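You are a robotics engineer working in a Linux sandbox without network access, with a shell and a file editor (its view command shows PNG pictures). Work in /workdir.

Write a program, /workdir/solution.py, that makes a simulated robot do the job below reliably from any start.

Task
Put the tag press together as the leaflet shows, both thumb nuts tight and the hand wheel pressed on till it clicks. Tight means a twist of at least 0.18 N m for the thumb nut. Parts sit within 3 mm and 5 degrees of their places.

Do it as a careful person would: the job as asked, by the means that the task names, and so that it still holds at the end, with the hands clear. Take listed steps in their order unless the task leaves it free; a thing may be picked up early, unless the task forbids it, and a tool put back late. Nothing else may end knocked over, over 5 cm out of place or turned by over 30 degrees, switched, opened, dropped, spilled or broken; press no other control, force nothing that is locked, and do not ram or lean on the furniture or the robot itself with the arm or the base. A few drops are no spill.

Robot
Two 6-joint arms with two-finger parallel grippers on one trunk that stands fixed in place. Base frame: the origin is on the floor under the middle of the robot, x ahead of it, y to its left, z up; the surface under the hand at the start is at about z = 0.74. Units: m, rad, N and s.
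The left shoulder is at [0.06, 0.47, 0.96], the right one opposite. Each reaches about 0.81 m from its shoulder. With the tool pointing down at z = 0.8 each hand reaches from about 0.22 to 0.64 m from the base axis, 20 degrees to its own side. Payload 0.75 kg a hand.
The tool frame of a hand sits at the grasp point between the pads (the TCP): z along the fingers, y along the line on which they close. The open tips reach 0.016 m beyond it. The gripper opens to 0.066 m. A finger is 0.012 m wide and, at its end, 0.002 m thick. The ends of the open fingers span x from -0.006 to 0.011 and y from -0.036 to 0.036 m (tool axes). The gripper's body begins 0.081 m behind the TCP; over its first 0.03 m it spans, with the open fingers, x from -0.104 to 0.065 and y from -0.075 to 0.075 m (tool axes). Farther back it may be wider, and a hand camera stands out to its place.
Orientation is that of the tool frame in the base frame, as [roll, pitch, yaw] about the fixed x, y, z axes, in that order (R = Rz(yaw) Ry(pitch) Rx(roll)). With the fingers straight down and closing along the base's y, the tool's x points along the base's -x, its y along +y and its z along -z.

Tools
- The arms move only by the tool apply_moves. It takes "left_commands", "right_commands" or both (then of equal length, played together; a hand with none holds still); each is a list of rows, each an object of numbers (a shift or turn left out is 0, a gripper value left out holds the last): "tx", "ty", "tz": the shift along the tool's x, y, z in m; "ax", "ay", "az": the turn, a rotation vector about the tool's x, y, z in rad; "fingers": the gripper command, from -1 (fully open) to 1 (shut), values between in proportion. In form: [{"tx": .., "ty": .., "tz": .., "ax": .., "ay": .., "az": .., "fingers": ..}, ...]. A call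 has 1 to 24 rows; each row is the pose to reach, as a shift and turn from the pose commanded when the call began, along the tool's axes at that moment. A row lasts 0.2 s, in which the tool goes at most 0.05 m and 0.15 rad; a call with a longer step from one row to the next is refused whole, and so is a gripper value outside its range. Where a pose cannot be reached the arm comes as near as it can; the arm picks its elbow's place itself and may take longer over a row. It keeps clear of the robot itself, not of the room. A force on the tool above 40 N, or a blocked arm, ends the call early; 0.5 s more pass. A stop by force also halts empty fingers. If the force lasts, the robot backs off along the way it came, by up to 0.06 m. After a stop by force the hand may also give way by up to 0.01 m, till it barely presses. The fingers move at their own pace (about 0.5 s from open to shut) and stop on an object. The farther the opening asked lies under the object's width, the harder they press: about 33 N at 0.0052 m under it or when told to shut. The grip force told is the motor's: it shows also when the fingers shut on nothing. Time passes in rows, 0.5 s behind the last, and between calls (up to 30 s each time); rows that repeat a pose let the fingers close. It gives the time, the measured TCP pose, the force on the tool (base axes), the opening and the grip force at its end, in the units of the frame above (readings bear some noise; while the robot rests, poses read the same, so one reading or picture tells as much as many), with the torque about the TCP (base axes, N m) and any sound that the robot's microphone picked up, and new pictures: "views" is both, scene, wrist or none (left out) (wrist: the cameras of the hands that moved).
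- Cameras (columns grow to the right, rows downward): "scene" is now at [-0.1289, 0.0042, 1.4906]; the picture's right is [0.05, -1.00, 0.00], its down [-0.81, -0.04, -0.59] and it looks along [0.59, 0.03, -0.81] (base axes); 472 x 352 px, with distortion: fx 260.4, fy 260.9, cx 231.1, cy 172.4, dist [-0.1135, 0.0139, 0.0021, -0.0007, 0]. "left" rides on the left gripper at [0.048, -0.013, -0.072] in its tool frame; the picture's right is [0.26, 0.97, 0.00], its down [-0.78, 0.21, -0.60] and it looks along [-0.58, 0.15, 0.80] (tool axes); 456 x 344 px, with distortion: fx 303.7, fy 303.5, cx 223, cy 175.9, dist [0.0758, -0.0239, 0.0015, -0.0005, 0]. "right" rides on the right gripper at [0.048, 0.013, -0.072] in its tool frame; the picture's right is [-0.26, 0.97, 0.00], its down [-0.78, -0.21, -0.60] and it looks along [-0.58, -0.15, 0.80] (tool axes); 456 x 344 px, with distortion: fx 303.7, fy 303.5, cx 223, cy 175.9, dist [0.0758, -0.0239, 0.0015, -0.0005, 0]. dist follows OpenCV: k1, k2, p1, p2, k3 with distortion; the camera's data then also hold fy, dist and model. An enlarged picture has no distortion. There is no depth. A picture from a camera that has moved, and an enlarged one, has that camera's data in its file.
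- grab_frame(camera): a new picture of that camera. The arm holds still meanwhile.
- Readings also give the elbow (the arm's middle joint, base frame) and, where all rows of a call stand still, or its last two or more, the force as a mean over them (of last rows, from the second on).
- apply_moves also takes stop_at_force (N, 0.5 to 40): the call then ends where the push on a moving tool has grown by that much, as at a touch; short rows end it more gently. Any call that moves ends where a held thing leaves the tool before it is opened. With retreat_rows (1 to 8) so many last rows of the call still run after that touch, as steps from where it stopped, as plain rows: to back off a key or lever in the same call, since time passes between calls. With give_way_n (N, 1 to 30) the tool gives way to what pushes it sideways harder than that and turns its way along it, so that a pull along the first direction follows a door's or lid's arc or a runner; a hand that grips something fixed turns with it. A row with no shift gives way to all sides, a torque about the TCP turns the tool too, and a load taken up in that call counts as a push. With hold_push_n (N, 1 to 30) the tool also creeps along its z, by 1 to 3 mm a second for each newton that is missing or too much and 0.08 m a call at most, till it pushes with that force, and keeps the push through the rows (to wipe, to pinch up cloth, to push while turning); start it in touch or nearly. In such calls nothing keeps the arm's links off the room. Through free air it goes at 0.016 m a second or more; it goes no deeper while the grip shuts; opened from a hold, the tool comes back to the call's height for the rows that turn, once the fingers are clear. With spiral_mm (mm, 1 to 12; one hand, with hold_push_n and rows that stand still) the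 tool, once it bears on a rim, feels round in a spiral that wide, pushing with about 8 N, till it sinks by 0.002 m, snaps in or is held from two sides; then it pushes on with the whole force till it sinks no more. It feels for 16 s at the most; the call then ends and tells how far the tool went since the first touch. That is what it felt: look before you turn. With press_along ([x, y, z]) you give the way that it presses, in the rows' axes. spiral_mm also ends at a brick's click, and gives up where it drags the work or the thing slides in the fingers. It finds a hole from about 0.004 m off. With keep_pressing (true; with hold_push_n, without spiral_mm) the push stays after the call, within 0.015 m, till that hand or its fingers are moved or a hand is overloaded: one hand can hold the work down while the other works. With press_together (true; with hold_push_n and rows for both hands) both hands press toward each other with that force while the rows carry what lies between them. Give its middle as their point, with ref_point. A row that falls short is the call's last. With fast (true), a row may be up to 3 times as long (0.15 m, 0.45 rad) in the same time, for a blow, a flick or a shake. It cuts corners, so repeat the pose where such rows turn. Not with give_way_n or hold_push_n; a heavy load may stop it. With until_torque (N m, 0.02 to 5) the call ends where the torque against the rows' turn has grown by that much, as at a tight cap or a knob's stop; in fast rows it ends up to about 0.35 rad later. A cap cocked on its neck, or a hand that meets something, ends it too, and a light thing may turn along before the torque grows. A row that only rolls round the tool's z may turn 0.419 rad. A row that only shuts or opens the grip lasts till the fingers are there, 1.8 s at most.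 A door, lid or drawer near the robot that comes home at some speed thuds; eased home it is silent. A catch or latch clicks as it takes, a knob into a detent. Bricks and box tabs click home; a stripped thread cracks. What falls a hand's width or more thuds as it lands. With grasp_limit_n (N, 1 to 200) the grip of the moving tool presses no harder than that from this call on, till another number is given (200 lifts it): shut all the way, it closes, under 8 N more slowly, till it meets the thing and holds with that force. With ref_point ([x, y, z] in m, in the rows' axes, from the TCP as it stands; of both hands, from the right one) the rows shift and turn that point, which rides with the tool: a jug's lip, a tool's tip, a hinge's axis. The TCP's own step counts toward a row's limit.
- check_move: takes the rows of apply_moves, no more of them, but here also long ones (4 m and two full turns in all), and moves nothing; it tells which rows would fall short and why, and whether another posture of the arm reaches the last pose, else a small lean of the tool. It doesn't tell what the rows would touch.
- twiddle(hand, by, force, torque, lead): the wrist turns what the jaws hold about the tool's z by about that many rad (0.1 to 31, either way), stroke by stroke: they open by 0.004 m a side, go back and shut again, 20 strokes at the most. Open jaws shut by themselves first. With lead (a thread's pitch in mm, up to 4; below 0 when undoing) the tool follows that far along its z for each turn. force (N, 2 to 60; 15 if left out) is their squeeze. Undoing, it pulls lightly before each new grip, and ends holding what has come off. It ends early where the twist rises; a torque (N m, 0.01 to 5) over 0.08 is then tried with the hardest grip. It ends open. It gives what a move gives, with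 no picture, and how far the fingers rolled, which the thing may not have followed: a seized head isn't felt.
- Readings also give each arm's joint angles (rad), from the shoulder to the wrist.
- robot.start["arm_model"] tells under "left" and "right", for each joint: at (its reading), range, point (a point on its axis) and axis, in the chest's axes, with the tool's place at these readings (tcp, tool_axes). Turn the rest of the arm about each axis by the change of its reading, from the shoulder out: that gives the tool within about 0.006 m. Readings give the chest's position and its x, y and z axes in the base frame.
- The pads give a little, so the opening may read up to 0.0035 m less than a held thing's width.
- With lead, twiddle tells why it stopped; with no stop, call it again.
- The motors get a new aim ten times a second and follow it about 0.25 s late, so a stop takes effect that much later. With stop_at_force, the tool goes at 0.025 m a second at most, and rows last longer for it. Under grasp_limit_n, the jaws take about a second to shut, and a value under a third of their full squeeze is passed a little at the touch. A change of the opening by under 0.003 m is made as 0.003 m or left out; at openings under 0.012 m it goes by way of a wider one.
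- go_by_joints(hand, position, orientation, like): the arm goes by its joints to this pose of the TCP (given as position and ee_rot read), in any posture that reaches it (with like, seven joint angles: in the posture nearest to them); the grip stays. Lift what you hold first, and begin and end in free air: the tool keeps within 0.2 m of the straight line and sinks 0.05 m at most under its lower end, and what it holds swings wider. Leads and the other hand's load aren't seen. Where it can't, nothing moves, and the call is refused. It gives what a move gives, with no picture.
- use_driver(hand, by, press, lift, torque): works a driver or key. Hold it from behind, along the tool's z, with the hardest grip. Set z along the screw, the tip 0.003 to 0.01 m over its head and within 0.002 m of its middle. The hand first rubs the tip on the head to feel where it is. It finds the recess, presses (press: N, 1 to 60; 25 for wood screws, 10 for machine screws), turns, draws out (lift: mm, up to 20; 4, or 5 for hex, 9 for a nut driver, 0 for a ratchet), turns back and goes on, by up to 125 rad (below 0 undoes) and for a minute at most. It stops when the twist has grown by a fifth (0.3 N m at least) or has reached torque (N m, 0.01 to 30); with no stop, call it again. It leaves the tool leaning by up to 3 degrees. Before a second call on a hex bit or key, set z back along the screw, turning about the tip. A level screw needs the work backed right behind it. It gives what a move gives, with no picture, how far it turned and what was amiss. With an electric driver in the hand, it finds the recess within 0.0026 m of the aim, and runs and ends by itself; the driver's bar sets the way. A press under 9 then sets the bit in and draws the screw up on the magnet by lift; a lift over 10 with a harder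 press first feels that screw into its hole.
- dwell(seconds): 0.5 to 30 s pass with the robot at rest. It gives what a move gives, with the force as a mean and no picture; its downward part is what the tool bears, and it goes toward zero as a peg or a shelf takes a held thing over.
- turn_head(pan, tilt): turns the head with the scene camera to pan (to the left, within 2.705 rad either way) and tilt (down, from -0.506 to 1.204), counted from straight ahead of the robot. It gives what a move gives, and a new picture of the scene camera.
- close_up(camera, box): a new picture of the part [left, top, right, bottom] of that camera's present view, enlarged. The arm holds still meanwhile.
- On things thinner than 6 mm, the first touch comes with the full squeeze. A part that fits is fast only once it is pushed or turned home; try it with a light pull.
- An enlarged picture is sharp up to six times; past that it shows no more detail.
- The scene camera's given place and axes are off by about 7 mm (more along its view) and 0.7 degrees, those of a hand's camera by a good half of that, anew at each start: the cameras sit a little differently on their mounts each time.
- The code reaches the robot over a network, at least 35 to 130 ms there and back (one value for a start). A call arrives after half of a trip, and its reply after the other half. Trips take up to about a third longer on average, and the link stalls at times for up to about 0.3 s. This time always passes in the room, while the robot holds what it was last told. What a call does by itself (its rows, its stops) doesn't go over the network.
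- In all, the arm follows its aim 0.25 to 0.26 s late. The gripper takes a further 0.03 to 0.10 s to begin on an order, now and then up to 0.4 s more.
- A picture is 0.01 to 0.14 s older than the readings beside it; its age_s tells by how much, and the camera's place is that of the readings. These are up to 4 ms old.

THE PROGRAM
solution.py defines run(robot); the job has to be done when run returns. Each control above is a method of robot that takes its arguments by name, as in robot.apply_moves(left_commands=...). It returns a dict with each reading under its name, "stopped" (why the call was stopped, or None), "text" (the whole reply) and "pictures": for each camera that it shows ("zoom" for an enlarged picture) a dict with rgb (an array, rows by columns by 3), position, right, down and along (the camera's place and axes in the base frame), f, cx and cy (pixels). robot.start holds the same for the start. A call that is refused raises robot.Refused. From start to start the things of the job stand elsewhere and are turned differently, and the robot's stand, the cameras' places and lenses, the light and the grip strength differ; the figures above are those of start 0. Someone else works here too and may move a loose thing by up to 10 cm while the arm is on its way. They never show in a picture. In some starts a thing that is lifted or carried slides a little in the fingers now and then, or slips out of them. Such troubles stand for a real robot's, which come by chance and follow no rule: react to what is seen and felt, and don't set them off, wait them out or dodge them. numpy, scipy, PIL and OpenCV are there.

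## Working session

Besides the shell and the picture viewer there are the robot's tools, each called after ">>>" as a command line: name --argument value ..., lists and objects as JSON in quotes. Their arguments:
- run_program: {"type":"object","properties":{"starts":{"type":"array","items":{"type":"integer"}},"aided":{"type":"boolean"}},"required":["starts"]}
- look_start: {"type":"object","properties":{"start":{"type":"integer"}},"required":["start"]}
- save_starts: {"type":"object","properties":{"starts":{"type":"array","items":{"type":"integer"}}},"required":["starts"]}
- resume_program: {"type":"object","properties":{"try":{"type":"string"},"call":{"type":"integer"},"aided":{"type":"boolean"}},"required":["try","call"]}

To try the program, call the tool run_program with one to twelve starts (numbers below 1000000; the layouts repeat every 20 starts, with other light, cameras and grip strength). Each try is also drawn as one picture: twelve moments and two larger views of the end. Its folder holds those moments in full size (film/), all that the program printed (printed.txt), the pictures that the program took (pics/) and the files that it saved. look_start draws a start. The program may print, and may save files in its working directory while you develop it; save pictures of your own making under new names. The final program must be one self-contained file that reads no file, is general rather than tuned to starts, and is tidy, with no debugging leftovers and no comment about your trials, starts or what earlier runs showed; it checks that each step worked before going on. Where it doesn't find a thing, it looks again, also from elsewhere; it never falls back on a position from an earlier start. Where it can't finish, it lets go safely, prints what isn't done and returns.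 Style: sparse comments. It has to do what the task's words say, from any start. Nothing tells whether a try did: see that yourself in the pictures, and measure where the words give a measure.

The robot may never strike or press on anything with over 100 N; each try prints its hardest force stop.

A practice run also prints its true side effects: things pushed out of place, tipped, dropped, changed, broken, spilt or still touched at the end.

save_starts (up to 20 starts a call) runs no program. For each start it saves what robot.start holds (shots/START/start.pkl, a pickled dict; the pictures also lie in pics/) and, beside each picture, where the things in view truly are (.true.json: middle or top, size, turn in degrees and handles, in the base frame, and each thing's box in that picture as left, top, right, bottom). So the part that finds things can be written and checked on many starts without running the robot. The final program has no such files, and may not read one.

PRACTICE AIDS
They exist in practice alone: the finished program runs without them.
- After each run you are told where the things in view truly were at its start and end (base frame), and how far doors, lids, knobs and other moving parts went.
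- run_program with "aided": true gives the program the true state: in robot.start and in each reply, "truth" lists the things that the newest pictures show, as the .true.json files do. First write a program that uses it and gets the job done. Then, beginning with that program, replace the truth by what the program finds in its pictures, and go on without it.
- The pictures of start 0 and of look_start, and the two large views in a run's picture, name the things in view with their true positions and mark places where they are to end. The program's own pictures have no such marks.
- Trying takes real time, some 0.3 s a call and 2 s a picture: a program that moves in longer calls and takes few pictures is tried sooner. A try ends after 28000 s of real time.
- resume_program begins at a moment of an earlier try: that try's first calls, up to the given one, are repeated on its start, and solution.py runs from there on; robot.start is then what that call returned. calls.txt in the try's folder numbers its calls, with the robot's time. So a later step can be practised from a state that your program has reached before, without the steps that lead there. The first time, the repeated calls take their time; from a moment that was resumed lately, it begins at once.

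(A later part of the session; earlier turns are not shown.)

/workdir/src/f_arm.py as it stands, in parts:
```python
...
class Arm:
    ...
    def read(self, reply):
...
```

```bash
cd /workdir; cat src/h_bench.py | cut -c1-160
```

```text
# ---------------------------------------------------------------- moving among the things, and the hands' cameras

class Bench(Scene):
    ROUND = (90, 40), (-90, 40), (-60, 200), (70, 200), (0, 340), (-200, 120)

    def __init__(self, robot):
        super().__init__(robot)
        self.arms, self.origin, self.tried = [Arm(robot, 'left'), Arm(robot, 'right')], None, []
        self.arms[0].other, self.arms[1].other = self.arms[::-1]

    def set_origin(self, origin):
        self.origin = origin
        for arm in self.arms:
            arm.origin = origin

    def track_frame(self):
        """Takes note if the frame has slid."""
        view = self.close_up_of((0, 0, 40))
        shot = view, self.camera, [(s, T, 0.6) for s, T in self.loose()]
        on_board = spread((20, 20, 0.05), (0.02, 0.02, 4))
        fit = search(shot, self.press, [WORLD], 24, on_board, keep=2)[0]
        if fit.score < 0.42:
            far = search(shot, self.press, [turn(EZ, a * DEG) for a in range(-36, 37, 4)], 120, on_board, blur=3)[0]
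            fit = far if far.score > fit.score + 0.05 else fit
        note('track', fit.score, fit.count, tw(fit.T))  #dev
        if fit.score > 0.36 and np.linalg.norm(twist(fit.T) * [1, 1, 0, 0, 0, 100]) > 0.8:
            self.shift_world(inv(pose((*fit.T[:2, 3], 0), rot(EZ * yaw_of(fit.T)))))

    def shift_world(self, back):
        self.camera, self.board = back @ self.camera, back @ self.board
        self.set_origin(back @ self.origin)
        self.stands = [(shape, back @ T) for shape, T in self.stands]
        for part in self.parts:
            part.T = back @ part.T if part.seat is None else part.T

    def gap(self, P, *skip):
        """How near the points come to anything, up to 20 mm."""
        x, _, z = apply(inv(self.board), P).T
        gap = min(20, z.min() + BOARD_THICKNESS, (LEAFLET_FOOT + LEAFLET_LEAN * z - x).min() + 5)
        for shape, T in [(BOARD, self.board)] + self.stands + self.things(*skip):
            Q = apply(inv(T), P)
            near = ((Q > shape.low - gap) & (Q < shape.high + gap)).all(1)
            if near.any():
                gap = min(gap, shape.depth(Q[near]).min())
        return gap

    def hand_gaps(self, arm, T, width, part=None):
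        """The room round the fingers, and round the rest of the hand, but for the part itself."""
        fingers, _, on_fingers, on_palm = arm.hand(width)
        corners = apply(inv(T), np.vstack([apply(U, shape.points) for shape, U in self.things(part)]))
        corners = corners[(np.abs(corners) < 85).all(1)]
        poke = fingers.depth(corners).min() if len(corners) else 20
        return min(poke, self.gap(apply(T, on_fingers), part)), self.gap(apply(T, on_palm), part)

    def misgiving(self, arm, tools):
        """A cost for tool poses like those that were tried in vain for the present step."""
        return sum((3 * np.exp(-(((tools - T)[..., :3, :] / [0.3, 0.3, 0.3, 20]) ** 2).sum((-1, -2)))
                    for other, T in self.tried if other is arm), np.zeros(tools.shape[:-2]))

    def travel(self, arm, T):
        """Takes the tool to a pose in free air, over whatever is in the way."""
        for other in self.arms:
            if other is not arm and not other.busy:
                self.park(other)
        P, start, T = arm.bulk(), arm.tool(), arm.within_reach(T)
        ends = [(apply(U, P), self.gap(apply(U, P))) for U in (start, T)]
        for height in (0, 25, 50, 75, 100, 120, 140, 165, 200):
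            A, B = (arm.within_reach(raised(U, max(0, height - Q[:, 2].min()))) for U, (Q, _) in zip((start, T), ends))
            a, b = arm.joints(A), arm.joints(B)
            n = int(np.abs(b - a) @ [600, 600, 450, 200, 200, 120] / 22) + 1
            across = [a + (b - a) * (k + 1) / n for k in range(n)]
            up, down = arm.line(start, A, 20), arm.line(B, T, 20)
            needs = [min(ends[0][1] - 1.5, 4)] * len(up) + [min(ends[1][1] - 1.5, 4)] * len(down)
            needs += [min(14, ends[0][1] - 1 + 8 * k + height / 10, ends[1][1] - 1 + height / 10 + 8 * (n - 1 - k))
                      for k in range(n)]
            if all(self.gap(apply(arm.tool(q), P)) > need for q, need in zip(up + down + across, needs)):
                break
        note('travel', arm.name, tw(T), 'height', height)  #dev
        pace = 25 if arm.held else 40
        arm.run(up[-1:] + across[-1:] if len(up) < 3 else up + across[-1:], pace)
        if np.abs(offset(T, B)[:3]).max() > 1:
            arm.move(T, 20)

    def park(self, arm):
        if np.abs(arm.q - arm.home).max() > 5 * DEG:
            if self.origin is None:
                arm.run([arm.home], 40)
            else:
                arms, self.arms = self.arms, [arm]
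                try:
                    self.travel(arm, arm.tool(arm.home))
                finally:
                    self.arms = arms

    def shot(self, arm, view, things):
        """A hand's picture, with the things that may hide what is sought in it."""
        tool = arm.tool()
        others = [(arm.hand()[0], tool, 1.5)] + [(s, T, 0.6) for s, T in things]
        if arm.held:
            others.append((arm.held.kind.shape, tool @ arm.in_hand, 1.0))
        return view, arm.camera(), others

    def sight(self, arm, view, least=110, wide=False):
        """Corrects the arm's calibration by what its camera shows of the frame."""
        shot = self.shot(arm, view, self.loose())
        if len(arm.sightings) < 3:
            about = [shot[1] @ pose((0, 0, d)) @ turn(EZ, a * DEG) @ inv(shot[1])
                     for a in (-6, -3, 0, 3, 6) for d in (-12, 0, 12)]
            fit = search(shot, self.press, about, 60, spread(20, 5), keep=6)[0]
        else:
            fit = search(shot, self.press, [WORLD], 30 if wide else 16, spread(3, 1), keep=3 if wide else 2)[0]
        good = fit.count > least and fit.score > 0.42
        if fit.count > least: snap('sight', view, shot[1], [(self.press, fit.T, shot[2])], f'{fit.score:.2f} {fit.count} {tw(fit.T).round(1)}')  #dev
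        if good:
            camera = inv(fit.T) @ shot[1]
            R, t = camera[:3, :3], camera[:3, 3]
            carry = np.block([[R, np.cross(np.eye(3), t) @ R], [0 * R, R]])
            arm.calibrate(camera, carry.T @ fit.info @ carry)
        return good

    def sight_near(self, arm, T):
        """Corrects the calibration from the nearest place to this pose where the frame shows past the held part."""
        P, best = arm.bulk(), (-np.inf, None)
        around = [(arm.hand()[0], inv(arm.mount), 1.5), (arm.held.kind.shape, inv(arm.mount) @ arm.in_hand, 1.0)]
        grid = range(-75, 76, 25)
        steps = [(np.array([x, y, z]), a) for x in grid for y in grid for z in (5, 35) for a in (0, 22)]
        for far, shift, lean in sorted((2.5 * np.linalg.norm(s) + 3 * a, tuple(s), a) for s, a in steps):
            U = pose(shift) @ T @ turn(EY, lean * DEG)
            if 260 - far < best[0]:
                break
            if arm.strain(U) < 4 and self.gap(apply(U, P)) > 10:
                seen = min(len(arm.lens.outline(self.press, inv(U @ arm.mount), around)[0]), 260)
                if seen > 110 and seen - far > best[0]:
                    best = seen - far, U
        note('sight_near', best[0], best[1] is not None and tw(inv(T) @ best[1]))  #dev
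        if best[1] is not None:
            self.travel(arm, best[1])
            self.sight(arm, arm.look(), wide=True)

    def stances(self, arm, point, distance=230):
        """Easy tool poses, one for each turn of the hand, from which its camera looks at a point."""
        shoulder, stances = unit((apply(self.origin, arm.chain.shoulder) - point) * [1, 1, 0]), []
        for yaw in range(-180, 180, 20):
            options = []
            for tilt in range(0, 51, 10):
                R = rot(np.cross(EZ, shoulder) * tilt * DEG) @ rot(EZ * yaw * DEG) @ DOWN
                T = pose(point, R) @ pose(-arm.mount[:3, 3] - distance * arm.mount[:3, 2])
                T = raised(T, max(0, 150 - apply(T, arm.bulk())[:, 2].min()))
                if apply(T, arm.bulk())[:, 0].max() < 170:
                    options.append((arm.strain(T) + tilt / 100, tilt, T))
            if options and min(options)[0] < 2:
                stances.append(min(options)[2])
        return sorted(stances, key=lambda T: arm.joints(T)[5])

    def calibrate(self, arm):
        """Looks at the frame from several sides, to learn where the hand and its camera truly are."""
        stances = self.stances(arm, (0, 0, 55))
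        chosen = np.linspace(0, len(stances) - 1, 5).round().astype(int) if stances else []
        views, tones = [], []
        for k, index in enumerate(list(chosen) + list(range(1, len(stances), 3))):
            arm.set_opening((FULL_OPENING, 44, 24)[k % 3])
            self.travel(arm, stances[index])
            views.append((arm.look(), finger_tips(arm.width)))
            if self.sight(arm, views[-1][0]):
                tones += list(tones_at(self.shot(arm, views[-1][0], self.things()), BOARD_POINTS))
            if len(arm.sightings) >= 5:
                break
        if len(arm.sightings) < 3:
            arm.sightings = []
            raise Trouble(f'the {arm.name} hand could not see the frame')
        arm.mount = pose(-self.find_fingers(arm, views)) @ arm.told_mount
        arm.board_tone = np.median(tones, 0)
        note('board tone', arm.board_tone, len(tones), self.board_tone, 'mount', (arm.mount - arm.told_mount)[:3, 3])  #dev
        note('calibrated', arm.name, arm.errors[:6] / DEG, arm.errors[6:9], arm.errors[9:12] / DEG, arm.errors[12:15], arm.errors[15:] / DEG)  #dev

    @staticmethod
    def find_fingers(arm, views):
        """How far the fingertips lie from where the hand's camera expects them."""
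        shots = [((view, arm.told_mount, []), tips) for view, tips in views]
        depths = [pose(d * arm.told_mount[:3, 2]) for d in range(-24, 25, 2)]
        guesses = [fit.T for shot, tips in shots for fit in search(shot, tips, depths, 40, spread(6, 0.05), keep=8)[:3]]
        pairs = [[refine([shot], tips, T, spread(0.7, 0.05), reaches=(3, 2)) for shot, tips in shots] for T in guesses]
        best = max(pairs, key=lambda fits: sum(fit.score for fit in fits))
        info = [fit.info[:3, :3] + 0.1 * np.eye(3) for fit in best]
        for fits in sorted(pairs, key=lambda fits: -sum(fit.score for fit in fits))[:6]: note('tips', np.array([f.score for f in fits]), np.mean([f.T[:3, 3] for
        for (shot, tips), fit in zip(shots, best): snap('tips', shot[0], shot[1], [(tips, fit.T)], f'{fit.score:.2f}')  #dev
        return np.linalg.solve(sum(info), sum(w @ fit.T[:3, 3] for w, fit in zip(info, best)))

    def look_from(self, arm, T):
        if not arm.sightings:
            self.calibrate(arm)
        arm.set_opening(FULL_OPENING)
        self.travel(arm, T)
        view = arm.look()
        self.sight(arm, view, 240)
        return self.shot(arm, view, [])

    def search_press(self, kind):
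        """Looks from all sides for parts of this kind that lie on or beside the press, however askew."""
        shots = [(self.close_up_of((0, 0, 40)), self.camera, [])]
        for arm in self.arms:
            stances = self.stances(arm, (15, 0, 50), 290)
            shots += [self.look_from(arm, T) for T in stances[:-1:len(stances) // 3 + 1] + stances[-1:]]
            self.park(arm)
        self.parts = [p for p in self.parts if p not in self.spare(kind)]
        record_shots('fallen', self, shots, kind)  #dev
        while self.missing(kind) and (T := Evidence(self, kind, shots).best_pose()) is not None:
            self.parts.append(Part(kind, T))
        self.survey(self.spare(kind))

    def look_round(self, kind):
        """Searches for a part with the scene camera, then from above with the hands' cameras."""
        for arm in self.arms:
            self.park(arm)
        self.survey()
        for x, y in self.ROUND:
            for arm in self.arms:
                if not self.spare(kind) and (stances := self.stances(arm, (x, y * arm.side, 0))):
                    steepest = min(stances, key=lambda T: (T @ arm.mount)[2, 2])
                    self.recognise([self.look_from(arm, steepest)], [kind])

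    def locate(self, arm, part, known=False):
        """Finds a loose part exactly, in a picture from the hand."""
        kind, view = part.kind, arm.look()
        record('locate', self, view, arm, part, known)  #dev
        self.sight(arm, view, 240)
        shot, cam = self.shot(arm, view, self.things(part)), arm.camera()
        pixel = view.project(apply(inv(cam), part.T[:3, 3]))
        prior = spread((12, 12, 3), (5, 5, 12))
        fit = search(shot, kind.shape, [part.T], 36, prior, blur=3)[0]
        guesses = [] if known else self.lying_poses(kind, view, cam, pixel, 15 if kind.radius < 40 else 5)
        others = search(shot, kind.shape, guesses, 36, prior, keep=12, blur=3) if guesses else []
        if others := [f for f in others if f.count > 0.5 * fit.count and not self.clashes(kind, f.T, part)]:
            other = others[0]
            other.T = kind.nearest(other.T, part.T)
            alike = np.linalg.norm(offset(other.T, part.T)[3:]) < 60 * DEG
            note('  locate', fit.score, fit.count, 'other', other.score, other.count, alike)  #dev
            fit = other if other.score > fit.score + (0 if alike else 0.1) else fit
        if flat := self.lying_flat(kind, fit.T) + self.lying_flat(kind, part.T):
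            lying = search(shot, kind.shape, flat, 24, spread((5, 5, 0.8), (0.5, 0.5, 5)))[0]
            note('  lying', lying.score, fit.score, dg(offset(lying.T, fit.T)))  #dev
            fit = lying if lying.score > 0.85 * fit.score else fit
        if kind in (BLOCK, BRIDGE) and not known:
            ways = [refine([shot], kind.shape, fit.T @ U, spread(0.5, 0.5), reaches=(2, 2))
                    for U in (UPRIGHT, UPSIDE_DOWN)]
            note('  ways', [(round(w.score, 3), round(w.T[2, 2], 1)) for w in ways])  #dev
            fit = max(ways, key=lambda way: way.score + 0.025 * way.T[2, 2])
        snap('locate', view, cam, [(kind.shape, fit.T, shot[2])], f'{fit.score:.2f} {fit.count} {(offset(fit.T, part.T) * [1, 1, 1, 57, 57, 57]).round(1)}')  #d
        if fit.score < 0.33 * FAINT.get(kind, 1) or fit.count < 40:
            self.mistaken.append((kind, part.T[:3, 3]))
            raise Trouble(f'the {kind.name} is not where it was seen')
        part.T = self.settled(kind, fit.T, cam)

    def check_hold(self, arm, view):
        """Measures how the held part sits in the fingers. Returns how far it had moved there."""
        kind, before = arm.held.kind, arm.in_hand
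        record('hold', self, view, arm)  #dev
        shot = view, arm.mount, [(arm.hand()[0], WORLD, 1.2), (self.press, inv(arm.tool()), 0.3)]
        whole = len(view.outline(kind.shape, inv(arm.mount) @ before, [(arm.hand()[0], inv(arm.mount), 1.2)])[0])
        kept = refine([shot], kind.shape, before, spread((1.2, 0.5, 1.2), (0.8, 2, 0.8)))
        turned = [pose(PAD) @ turn(EY, a * DEG) @ pose(-PAD) @ before for a in range(-24, 25, 4)]
        slid = search(shot, kind.shape, turned, 30, spread((6, 0.7, 6), (1, 5, 1)), keep=5)[0]
        plain = slid.score > max(0.42, kept.score + 0.05) and slid.count > 45
        fit = slid if plain and slid.score * slid.count > 1.15 * kept.score * kept.count else kept
        snap('hold', view, arm.mount, [(kind.shape, fit.T, shot[2])], f'{kept.score:.2f} {slid.score:.2f} {fit.count} {(offset(fit.T, before) * [1, 1, 1, 57, 57
        if fit.score > 0.25 and min(fit.count, kept.count) > max(30, 0.6 * whole):
            arm.in_hand = fit.T
        return np.linalg.norm(apply(arm.in_hand, kind.points) - apply(before, kind.points), axis=1).max()
```

```bash
cd /workdir; grep -nE "board tone|calibrated|tips|GRASP|TROUBLE|CHECKPOINT|=====|said" runs/058_start97/notes.txt | cut -c1-190 | head -120
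```

```text
21:CHECKPOINT 9 t 8.30 cpu 18.25 21:25:04
22:===== a forked bearing is not in its place
34:tips [0.67 0.74 0.68 0.69 0.78] [ 4.68 -1.11 -4.44] [0.04 0.04 0.22]
35:tips [0.67 0.74 0.68 0.69 0.78] [ 4.68 -1.11 -4.44] [0.04 0.04 0.22]
36:tips [0.67 0.74 0.68 0.69 0.78] [ 4.68 -1.11 -4.44] [0.04 0.04 0.22]
37:tips [0.68 0.74 0.67 0.69 0.78] [ 4.69 -1.11 -4.47] [0.05 0.04 0.21]
38:tips [0.67 0.74 0.67 0.69 0.78] [ 4.69 -1.11 -4.47] [0.05 0.04 0.21]
39:tips [0.68 0.74 0.67 0.69 0.78] [ 4.69 -1.11 -4.47] [0.05 0.04 0.21]
40:  [s009_tips] 0.67
41:  [s010_tips] 0.74
42:  [s011_tips] 0.68
43:  [s012_tips] 0.69
44:  [s013_tips] 0.78
45:board tone [5.12 0.07 0.17] 1277 [5.08 0.14 0.2 ] mount [-4.69  1.12  4.46]
46:calibrated left [-0.43 -0.37 -0.25  2.51  0.24  1.46] [ 4.56  9.1  -5.11] [-0.12 -0.16  0.27] [0.64 1.86 4.13] [-0.08 -0.14 -0.16  0.22  0.12 -0.16 -0.23]
57:GRASP forked bearing miss [ 0.55  0.25 -0.84 -0.07  0.02 -0.07] after [ 1.13  1.4  -0.48 -0.12 -0.09 -0.02] width 19.20 20.40 31.60
81:CHECKPOINT 57 t 109.30 cpu 25.93 21:26:52
82:===== a forked bearing is not in its place
93:GRASP forked bearing miss [-0.2  -0.17  0.25  0.06 -0.07  0.05] after [-0.2  -0.37  0.36  0.17 -0.06  0.05] width 19.20 20.40 30.80
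100:CHECKPOINT 79 t 148.70 cpu 30.30 21:27:33
101:===== a forked bearing is not in its place
114:tips [0.61 0.62 0.53 0.61 0.63] [-6.22 -0.46  7.95] [0.25 0.63 0.5 ]
115:tips [0.67 0.59 0.5  0.63 0.59] [-3.07 -1.08  1.29] [0.09 0.13 0.18]
116:tips [0.67 0.59 0.48 0.63 0.59] [-3.06 -1.07  1.24] [0.08 0.12 0.19]
117:tips [0.67 0.59 0.48 0.63 0.59] [-3.06 -1.07  1.22] [0.08 0.12 0.19]
118:tips [0.67 0.59 0.48 0.63 0.59] [-3.06 -1.07  1.22] [0.08 0.12 0.19]
119:tips [0.67 0.59 0.48 0.63 0.58] [-3.04 -1.06  1.18] [0.07 0.12 0.2 ]
120:  [s035_tips] 0.61
121:  [s036_tips] 0.62
122:  [s037_tips] 0.53
123:  [s038_tips] 0.61
124:  [s039_tips] 0.63
125:board tone [5.07 0.18 0.24] 1313 [5.08 0.14 0.2 ] mount [ 5.44  0.44 -6.06]
126:calibrated right [ 0.11  0.1   0.18 -1.84  0.42  0.47] [ 2.92 12.22 -0.21] [-0.12 -0.29  0.07] [ 0.21 -3.14 -2.63] [-0.15 -0.17 -0.11  0.11  0.16 -0.07 -0.22]
138:GRASP forked bearing miss [ 0.25  0.39 -2.05 -0.06 -0.12 -0.07] after [-0.38  1.14 -2.24 -0.33 -0.3   0.04] width 19.20 20.40 30.80
163:CHECKPOINT 127 t 228.80 cpu 39.39 21:29:13
164:===== a black roller is not in its place
176:GRASP black roller miss [-0.01 -0.59  0.13  0.05  0.16 -0.07] after [-0.01 -0.49  0.23  0.05  0.16 -0.07] width 27.00 28 30.90
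182:CHECKPOINT 147 t 276.40 cpu 56.12 21:30:15
183:===== a black roller is not in its place
195:GRASP black roller miss [-0.82  0.2  -1.33  0.1  -0.16  0.05] after [-1.    0.3  -1.35 -0.01 -0.07  0.27] width 26.80 28 31.40
222:CHECKPOINT 186 t 339.60 cpu 64.90 21:31:50
223:===== a bed plate is not in its place
235:GRASP bed plate miss [ 0.   -0.16 -1.71  0.02  0.02  0.34] after [ 0.84 -1.15 -0.88  0.11  0.13  0.04] width 57.20 58 31.00
256:CHECKPOINT 220 t 399.20 cpu 70.14 21:33:05
257:===== a steel roller is not in its place
274:GRASP steel roller miss [-0.61  1.16  0.95 -0.34 -0.19 -0.05] after [-0.53  0.76  0.97 -0.22 -0.19 -0.16] width 27.60 28 31.40
280:CHECKPOINT 245 t 455.80 cpu 84.23 21:34:10
281:===== a steel roller is not in its place
293:GRASP steel roller miss [-1.76  0.8  -0.93  0.09 -0.02  0.07] after [-1.97  0.72 -0.87  0.09 -0.13  0.09] width 27.30 28 30.70
329:CHECKPOINT 289 t 529.90 cpu 90.48 21:36:03
330:===== a brass block is not in its place
342:GRASP brass block miss [ 0.77  0.8  -0.02 -0.1  -0.15  0.14] after [ 0.93  1.06  0.16 -0.12  0.07 -0.15] width 19.50 20.40 30.60
343:  said right ['stopped in row 4 (right hand): the held thing left the tool; the commanded pose is now the measured one']
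344:TROUBLE the brass block slipped out of the fingers 
400:CHECKPOINT 332 t 615.40 cpu 128.06 21:37:55
401:===== a brass block is not in its place
413:GRASP brass block miss [-0.24  0.45 -1.14 -0.06 -0.   -0.05] after [-0.68  0.59 -0.79 -0.11 -0.06  0.35] width 0.00 20.40 24.70
414:TROUBLE the fingers missed the brass block 
470:CHECKPOINT 377 t 721.80 cpu 162.44 21:39:50
471:===== a brass block is not in its place
485:GRASP brass block miss [ 1.01  1.95 -0.98 -0.09  0.14 -0.02] after [ 0.77  1.67 -1.26 -0.09  0.14 -0.02] width 0.00 20.40 24.10
486:TROUBLE the fingers missed the brass block 
542:CHECKPOINT 422 t 828.30 cpu 197.35 21:41:40
543:===== a brass block is not in its place
555:GRASP brass block miss [-0.42 -0.93 -2.28 -0.07 -0.01 -0.27] after [-0.69 -1.13 -2.19 -0.02 -0.06 -0.15] width 0.00 20.40 24.50
556:TROUBLE the fingers missed the brass block 
612:CHECKPOINT 470 t 942.90 cpu 234.51 21:43:32
613:===== a brass block is not in its place
625:GRASP brass block miss [-0.45  0.43 -0.42  0.01 -0.03 -0.18] after [-0.4   0.48 -0.3  -0.02 -0.02 -0.07] width 19.50 20.40 31.10
644:CHECKPOINT 500 t 1012.00 cpu 246.45 21:44:37
645:===== a brass block is not in its place
657:GRASP brass block miss [ 0.4  -0.23 -0.85 -0.07 -0.   -0.12] after [ 0.73 -0.42 -0.52  0.16 -0.02  0.35] width 19.50 20.40 31.40
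684:CHECKPOINT 539 t 1072.00 cpu 252.69 21:46:11
685:===== a bridge is not in its place
697:GRASP bridge miss [ 0.01  1.28 -0.77 -0.23  0.14  0.42] after [ 0.97  2.6  -0.41 -0.37  0.14  0.54] width 0.00 56 24.10
698:TROUBLE the fingers missed the bridge 
742:CHECKPOINT 586 t 1169.80 cpu 297.66 21:48:32
743:===== a bridge is not in its place
759:GRASP bridge miss [ 1.99  1.87  1.26 -0.18  0.07  0.03] after [ 1.75  1.26  1.53 -0.21  0.07 -0.08] width 55.40 56 30.70
776:CHECKPOINT 620 t 1256.60 cpu 310.98 21:49:59
777:===== a thumb nut is not in its place
788:GRASP thumb nut miss [-0.05  0.36 -1.33  0.21  0.16  0.14] after [-0.12  0.17 -1.22  0.18  0.11  0.31] width 26.50 27 31.30
804:CHECKPOINT 648 t 1298.70 cpu 315.48 21:50:53
805:===== a thumb nut is not tight
860:  said right ['stopped in row 16 (right hand): the held thing left the tool; the commanded pose is now the measured one']
862:TROUBLE the hand has left the thumb nut 
903:CHECKPOINT 819 t 1640.90 cpu 337.83 21:59:43
904:===== a thumb nut is not tight
915:  said right ['stopped in row 5 (right hand): the torque grew by the amount asked; the commanded pose is now the measured one']
926:CHECKPOINT 844 t 1685.50 cpu 339.90 22:00:36
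927:===== a thumb nut is not in its place
937:TROUBLE the thumb nut is not where it was seen 
988:CHECKPOINT 891 t 1770.20 cpu 375.23 22:02:21
989:===== a thumb nut is not in its place
1002:TROUBLE the thumb nut is not where it was seen 
1053:CHECKPOINT 939 t 1903.30 cpu 456.72 22:05:16
1054:===== a thumb nut is not in its place
1066:TROUBLE the thumb nut is not where it was seen 
1117:CHECKPOINT 987 t 2035.40 cpu 532.39 22:07:50
1118:===== a thumb nut is not in its place
1121:  said left ['the left forearm leant on something, up to 18 N', 'stopped in row 13 (left hand): the arm was blocked; the commanded pose is now the measured one']
1122:TROUBLE the left arm was stopped: stopped in row 13 (left hand): the arm was blocked; the commanded pose is now the measured one 
1123:  said left ['the left forearm leant on something, up to 5 N']
1124:  said left ['the left forearm leant on something, up to 14 N']
1126:  said left ['the left forearm leant on something, up to 14 N']
1176:CHECKPOINT 1029 t 2127.80 cpu 568.13 22:09:26
1177:===== a thumb nut is not in its place
1180:  said left ['the left forearm leant on something, up to 18 N', 'stopped in row 13 (left hand): the arm was blocked; the commanded pose is now the measured one']
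1181:TROUBLE the left arm was stopped: stopped in row 13 (left hand): the arm was blocked; the commanded pose is now the measured one 
1182:  said left ['the left forearm leant on something, up to 15 N']
1184:  said left ['the left forearm leant on something, up to 13 N']
1234:CHECKPOINT 1071 t 2224.10 cpu 604.19 22:11:05
1235:===== a thumb nut is not in its place
1238:  said left ['stopped in row 21 (left hand): the force on the tool passed its limit at 40 N (the readings are from after the stop); the commanded pose is now the measured one']
1239:TROUBLE the left arm was stopped: stopped in row 21 (left hand): the force on the tool passed its limit at 40 N (the readings are from after the stop); the commanded pose is now the mea
1290:CHECKPOINT 1113 t 2321.80 cpu 637.54 22:12:39
1291:===== a thumb nut is not in its place
1294:  said left ['the left forearm leant on something, up to 22 N', 'stopped in row 14 (left hand): the arm was blocked; the commanded pose is now the measured one']
1295:TROUBLE the left arm was stopped: stopped in row 14 (left hand): the arm was blocked; the commanded pose is now the measured one 
```

```bash
cd /workdir; cat show.sh; ls runs/058_start97 | head -20; ./show.sh 058_start97 35 39; cat src/d_shapes.py | sed -n 1,129p | grep -n -A22 "def finger_solids"
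```

```text
#!/bin/bash
# show.sh run from to [cols] [scale]
d=$(ls -d /workdir/runs/$1* | head -1); f=""
for i in $(seq $2 $3); do f="$f $(ls $d/s$(printf %03d $i)_*.jpg 2>/dev/null)"; done
python3 /workdir/montage.py /workdir/tmp/a.png ${4:-3} ${5:-0.75} $f
calls.txt
ckpt_1029.pkl
ckpt_1071.pkl
ckpt_1113.pkl
ckpt_1155.pkl
ckpt_1197.pkl
ckpt_1239.pkl
ckpt_127.pkl
ckpt_1287.pkl
ckpt_1329.pkl
ckpt_1371.pkl
ckpt_1372.pkl
ckpt_147.pkl
ckpt_186.pkl
ckpt_220.pkl
ckpt_245.pkl
ckpt_289.pkl
ckpt_332.pkl
ckpt_377.pkl
ckpt_422.pkl
97:def finger_solids(width):
98-    solids = []
99-    for j in SIDES:
100-        w = width / 2
101-        solids += [finger_tip(j, width, 'plain'),
102-                   Solid([(x, j * (w + y), -24) for x in (-15.2, 18.6) for y in (3.2, 17)]
103-                         + [(x, j * (w + y), -36) for x in (-19.5, 22) for y in (4.2, 23)]
104-                         + [(x, j * (w + y), -54) for x in (-26, 24) for y in (5.6, 27)], 'plain'),
105-                   Solid([(x, j * (w + y), z) for y in (5, 26.5)
106-                          for x, z in ((20, -33), (29, -39), (32.5, -46), (31, -53), (20, -58))], 'plain'),
107-                   box((-19, 25), (j * (w + 5.6), j * (w + 27)), (-80, -54), 'plain')]
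108-    return solids
109-
110-
111-def palm_solids(camera):
112-    x, y, z = camera
113-    return [box((-21, 27), (-76, 76), (-110, -79), 'plain'), box((-30, 35), (-45, 45), (-110, -88), 'plain'),
114-            box((20, x + 15), (y - 12, y + 12), (z - 17, z + 7), 'plain'),
115-            box((-106, -30), (-24, 24), (-145, -96), 'plain'), box((-32, 32), (-28, 28), (-215, -110), 'plain')]
116-
117-
118-def surface_points(solids, pitch):
119-    """Points on the solids' faces, about pitch apart."""
```

```bash
cd /workdir; for d in runs/05[0-8]*; do if [ -f $d/notes.txt ]; then python3 - $d <<'E'
import sys,re
d=sys.argv[1]
L=open(d+'/notes.txt').read().splitlines()
cur=[]
for l in L:
    if l.startswith('tips'):
        m=re.findall(r'\[([^\]]*)\]',l)
        cur.append((sum(map(float,m[0].split())),[float(x) for x in m[1].split()],[float(x) for x in m[2].split()]))
    elif l.startswith('calibrated'):
        if cur:
            b=cur[0]
            o=[c for c in cur if max(abs(x-y) for x,y in zip(c[1],b[1]))>1.5]
            print(d[5:],l.split()[1],round(b[0],2),b[1],b[2],'| alt',(round(o[0][0],2),o[0][1],o[0][2]) if o else '')
        cur=[]
E
fi; done
```

```text
050_start41 left 3.64 [4.14, 0.71, -3.0] [0.07, 0.02, 0.34] | alt 
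050_start41 right 3.18 [4.43, 0.03, -1.45] [0.06, 0.04, 0.32] | alt 
050_start44 left 3.07 [-4.84, 3.15, 2.48] [0.15, 0.03, 0.13] | alt 
050_start44 right 3.46 [0.74, 2.87, 4.75] [0.06, 0.06, 0.32] | alt 
050_start48 left 3.31 [7.16, -3.33, -5.75] [0.05, 0.04, 0.2] | alt 
050_start48 right 3.15 [3.57, -1.91, -0.48] [0.08, 0.01, 0.15] | alt 
050_start50 left 3.9 [1.47, -1.91, 0.13] [0.05, 0.05, 0.37] | alt 
050_start50 right 4.11 [-5.9, 3.97, 7.01] [0.08, 0.01, 0.3] | alt 
050_start52 left 3.61 [2.89, -0.57, -5.25] [0.16, 0.07, 0.5] | alt 
050_start52 right 4.16 [7.37, 2.98, -4.8] [0.13, 0.05, 0.43] | alt 
050_start54 right 3.39 [3.33, 2.93, -2.9] [0.04, 0.03, 0.28] | alt 
050_start54 left 3.46 [1.3, -0.18, -1.7] [0.06, 0.01, 0.25] | alt 
053_start55 left 3.34 [-2.97, -1.22, 1.16] [0.08, 0.03, 0.31] | alt 
053_start55 right 3.73 [1.42, 4.61, -2.31] [0.11, 0.04, 0.39] | alt 
053_start59 left 3.71 [0.38, -3.46, 5.05] [0.04, 0.02, 0.27] | alt 
053_start59 right 4.15 [-3.28, 0.8, 1.29] [0.05, 0.04, 0.26] | alt 
053_start60 left 3.88 [-0.95, -0.34, 3.84] [0.07, 0.03, 0.26] | alt 
053_start60 right 3.61 [1.51, -1.01, -0.5] [0.05, 0.01, 0.2] | alt 
053_start61 right 3.77 [-8.16, -1.93, 7.96] [0.09, 0.02, 0.26] | alt 
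053_start61 left 3.58 [2.48, -0.81, 1.71] [0.12, 0.05, 0.51] | alt 
053_start63 left 3.34 [-1.58, 2.2, 3.65] [0.1, 0.06, 0.21] | alt 
053_start63 right 3.65 [-3.51, -1.8, 9.73] [0.06, 0.03, 0.22] | alt 
053_start66 right 3.41 [0.68, -1.15, 5.1] [0.06, 0.02, 0.35] | alt 
053_start66 left 3.45 [0.76, 3.49, 6.53] [0.08, 0.01, 0.25] | alt 
053_start67 left 3.85 [0.44, -1.75, 1.68] [0.07, 0.02, 0.31] | alt 
053_start67 right 3.64 [0.86, -3.6, 3.18] [0.05, 0.05, 0.3] | alt 
053_start73 right 3.58 [2.04, 0.6, -0.64] [0.1, 0.04, 0.35] | alt 
053_start73 left 3.51 [2.53, 0.98, 4.22] [0.1, 0.05, 0.41] | alt 
053_start77 right 3.93 [-0.36, 1.54, -0.29] [0.06, 0.02, 0.31] | alt 
053_start77 left 3.06 [0.08, 0.86, -0.75] [0.08, 0.04, 0.15] | alt 
053_start78 right 3.26 [1.75, -1.63, 0.02] [0.09, 0.1, 0.41] | alt 
053_start78 left 3.68 [-2.21, 5.12, 1.21] [0.06, 0.04, 0.29] | alt 
055_start40 left 3.26 [10.18, -7.23, -0.75] [0.07, 0.05, 0.24] | alt 
055_start40 right 3.35 [-0.09, 0.65, -4.17] [0.11, 0.05, 0.27] | alt 
055_start45 left 3.69 [3.09, 1.51, 3.32] [0.07, 0.04, 0.35] | alt 
055_start45 right 3.63 [1.41, 1.39, 0.86] [0.1, 0.04, 0.4] | alt 
055_start47 left 3.73 [-2.39, 2.95, 3.71] [0.03, 0.02, 0.21] | alt 
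055_start47 right 4.19 [3.52, -1.17, -1.6] [0.06, 0.03, 0.39] | alt 
055_start51 left 3.64 [5.21, -2.16, -5.96] [0.02, 0.02, 0.2] | alt 
055_start51 right 3.69 [0.06, -5.16, 4.94] [0.09, 0.02, 0.14] | alt 
055_start66 right 3.36 [0.66, -1.16, 5.14] [0.07, 0.04, 0.39] | alt 
055_start66 left 3.45 [0.78, 3.49, 6.5] [0.08, 0.01, 0.23] | alt 
055_start78 right 3.3 [1.75, -1.64, 0.05] [0.07, 0.09, 0.43] | alt 
055_start78 left 3.73 [-2.2, 5.12, 1.24] [0.08, 0.06, 0.3] | alt 
058_start69 left 3.65 [1.22, -3.01, 3.95] [0.1, 0.02, 0.36] | alt 
058_start69 right 3.64 [3.74, 0.47, 0.93] [0.11, 0.05, 0.32] | alt 
058_start80 left 2.91 [-5.78, 3.63, 6.44] [0.13, 0.05, 0.1] | alt 
058_start80 right 6.55 [3.0, 1.53, 3.6] [0.11, 0.04, 0.42] | alt 
058_start81 right 3.38 [0.73, -1.19, 1.17] [0.11, 0.04, 0.19] | alt 
058_start81 left 3.41 [-0.92, -2.88, 0.74] [0.14, 0.04, 0.23] | alt 
058_start86 right 3.41 [3.49, 0.41, -3.19] [0.14, 0.03, 0.39] | alt 
058_start86 left 2.98 [4.52, -0.45, -4.47] [0.06, 0.05, 0.28] | alt 
058_start93 right 3.96 [-4.1, 4.1, 1.39] [0.1, 0.01, 0.27] | alt 
058_start93 left 3.16 [7.05, 1.23, -6.05] [0.09, 0.02, 0.14] | alt 
058_start97 left 3.56 [4.68, -1.11, -4.44] [0.04, 0.04, 0.22] | alt 
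058_start97 right 3.0 [-6.22, -0.46, 7.95] [0.25, 0.63, 0.5] | alt (2.98, [-3.07, -1.08, 1.29], [0.09, 0.13, 0.18])
```

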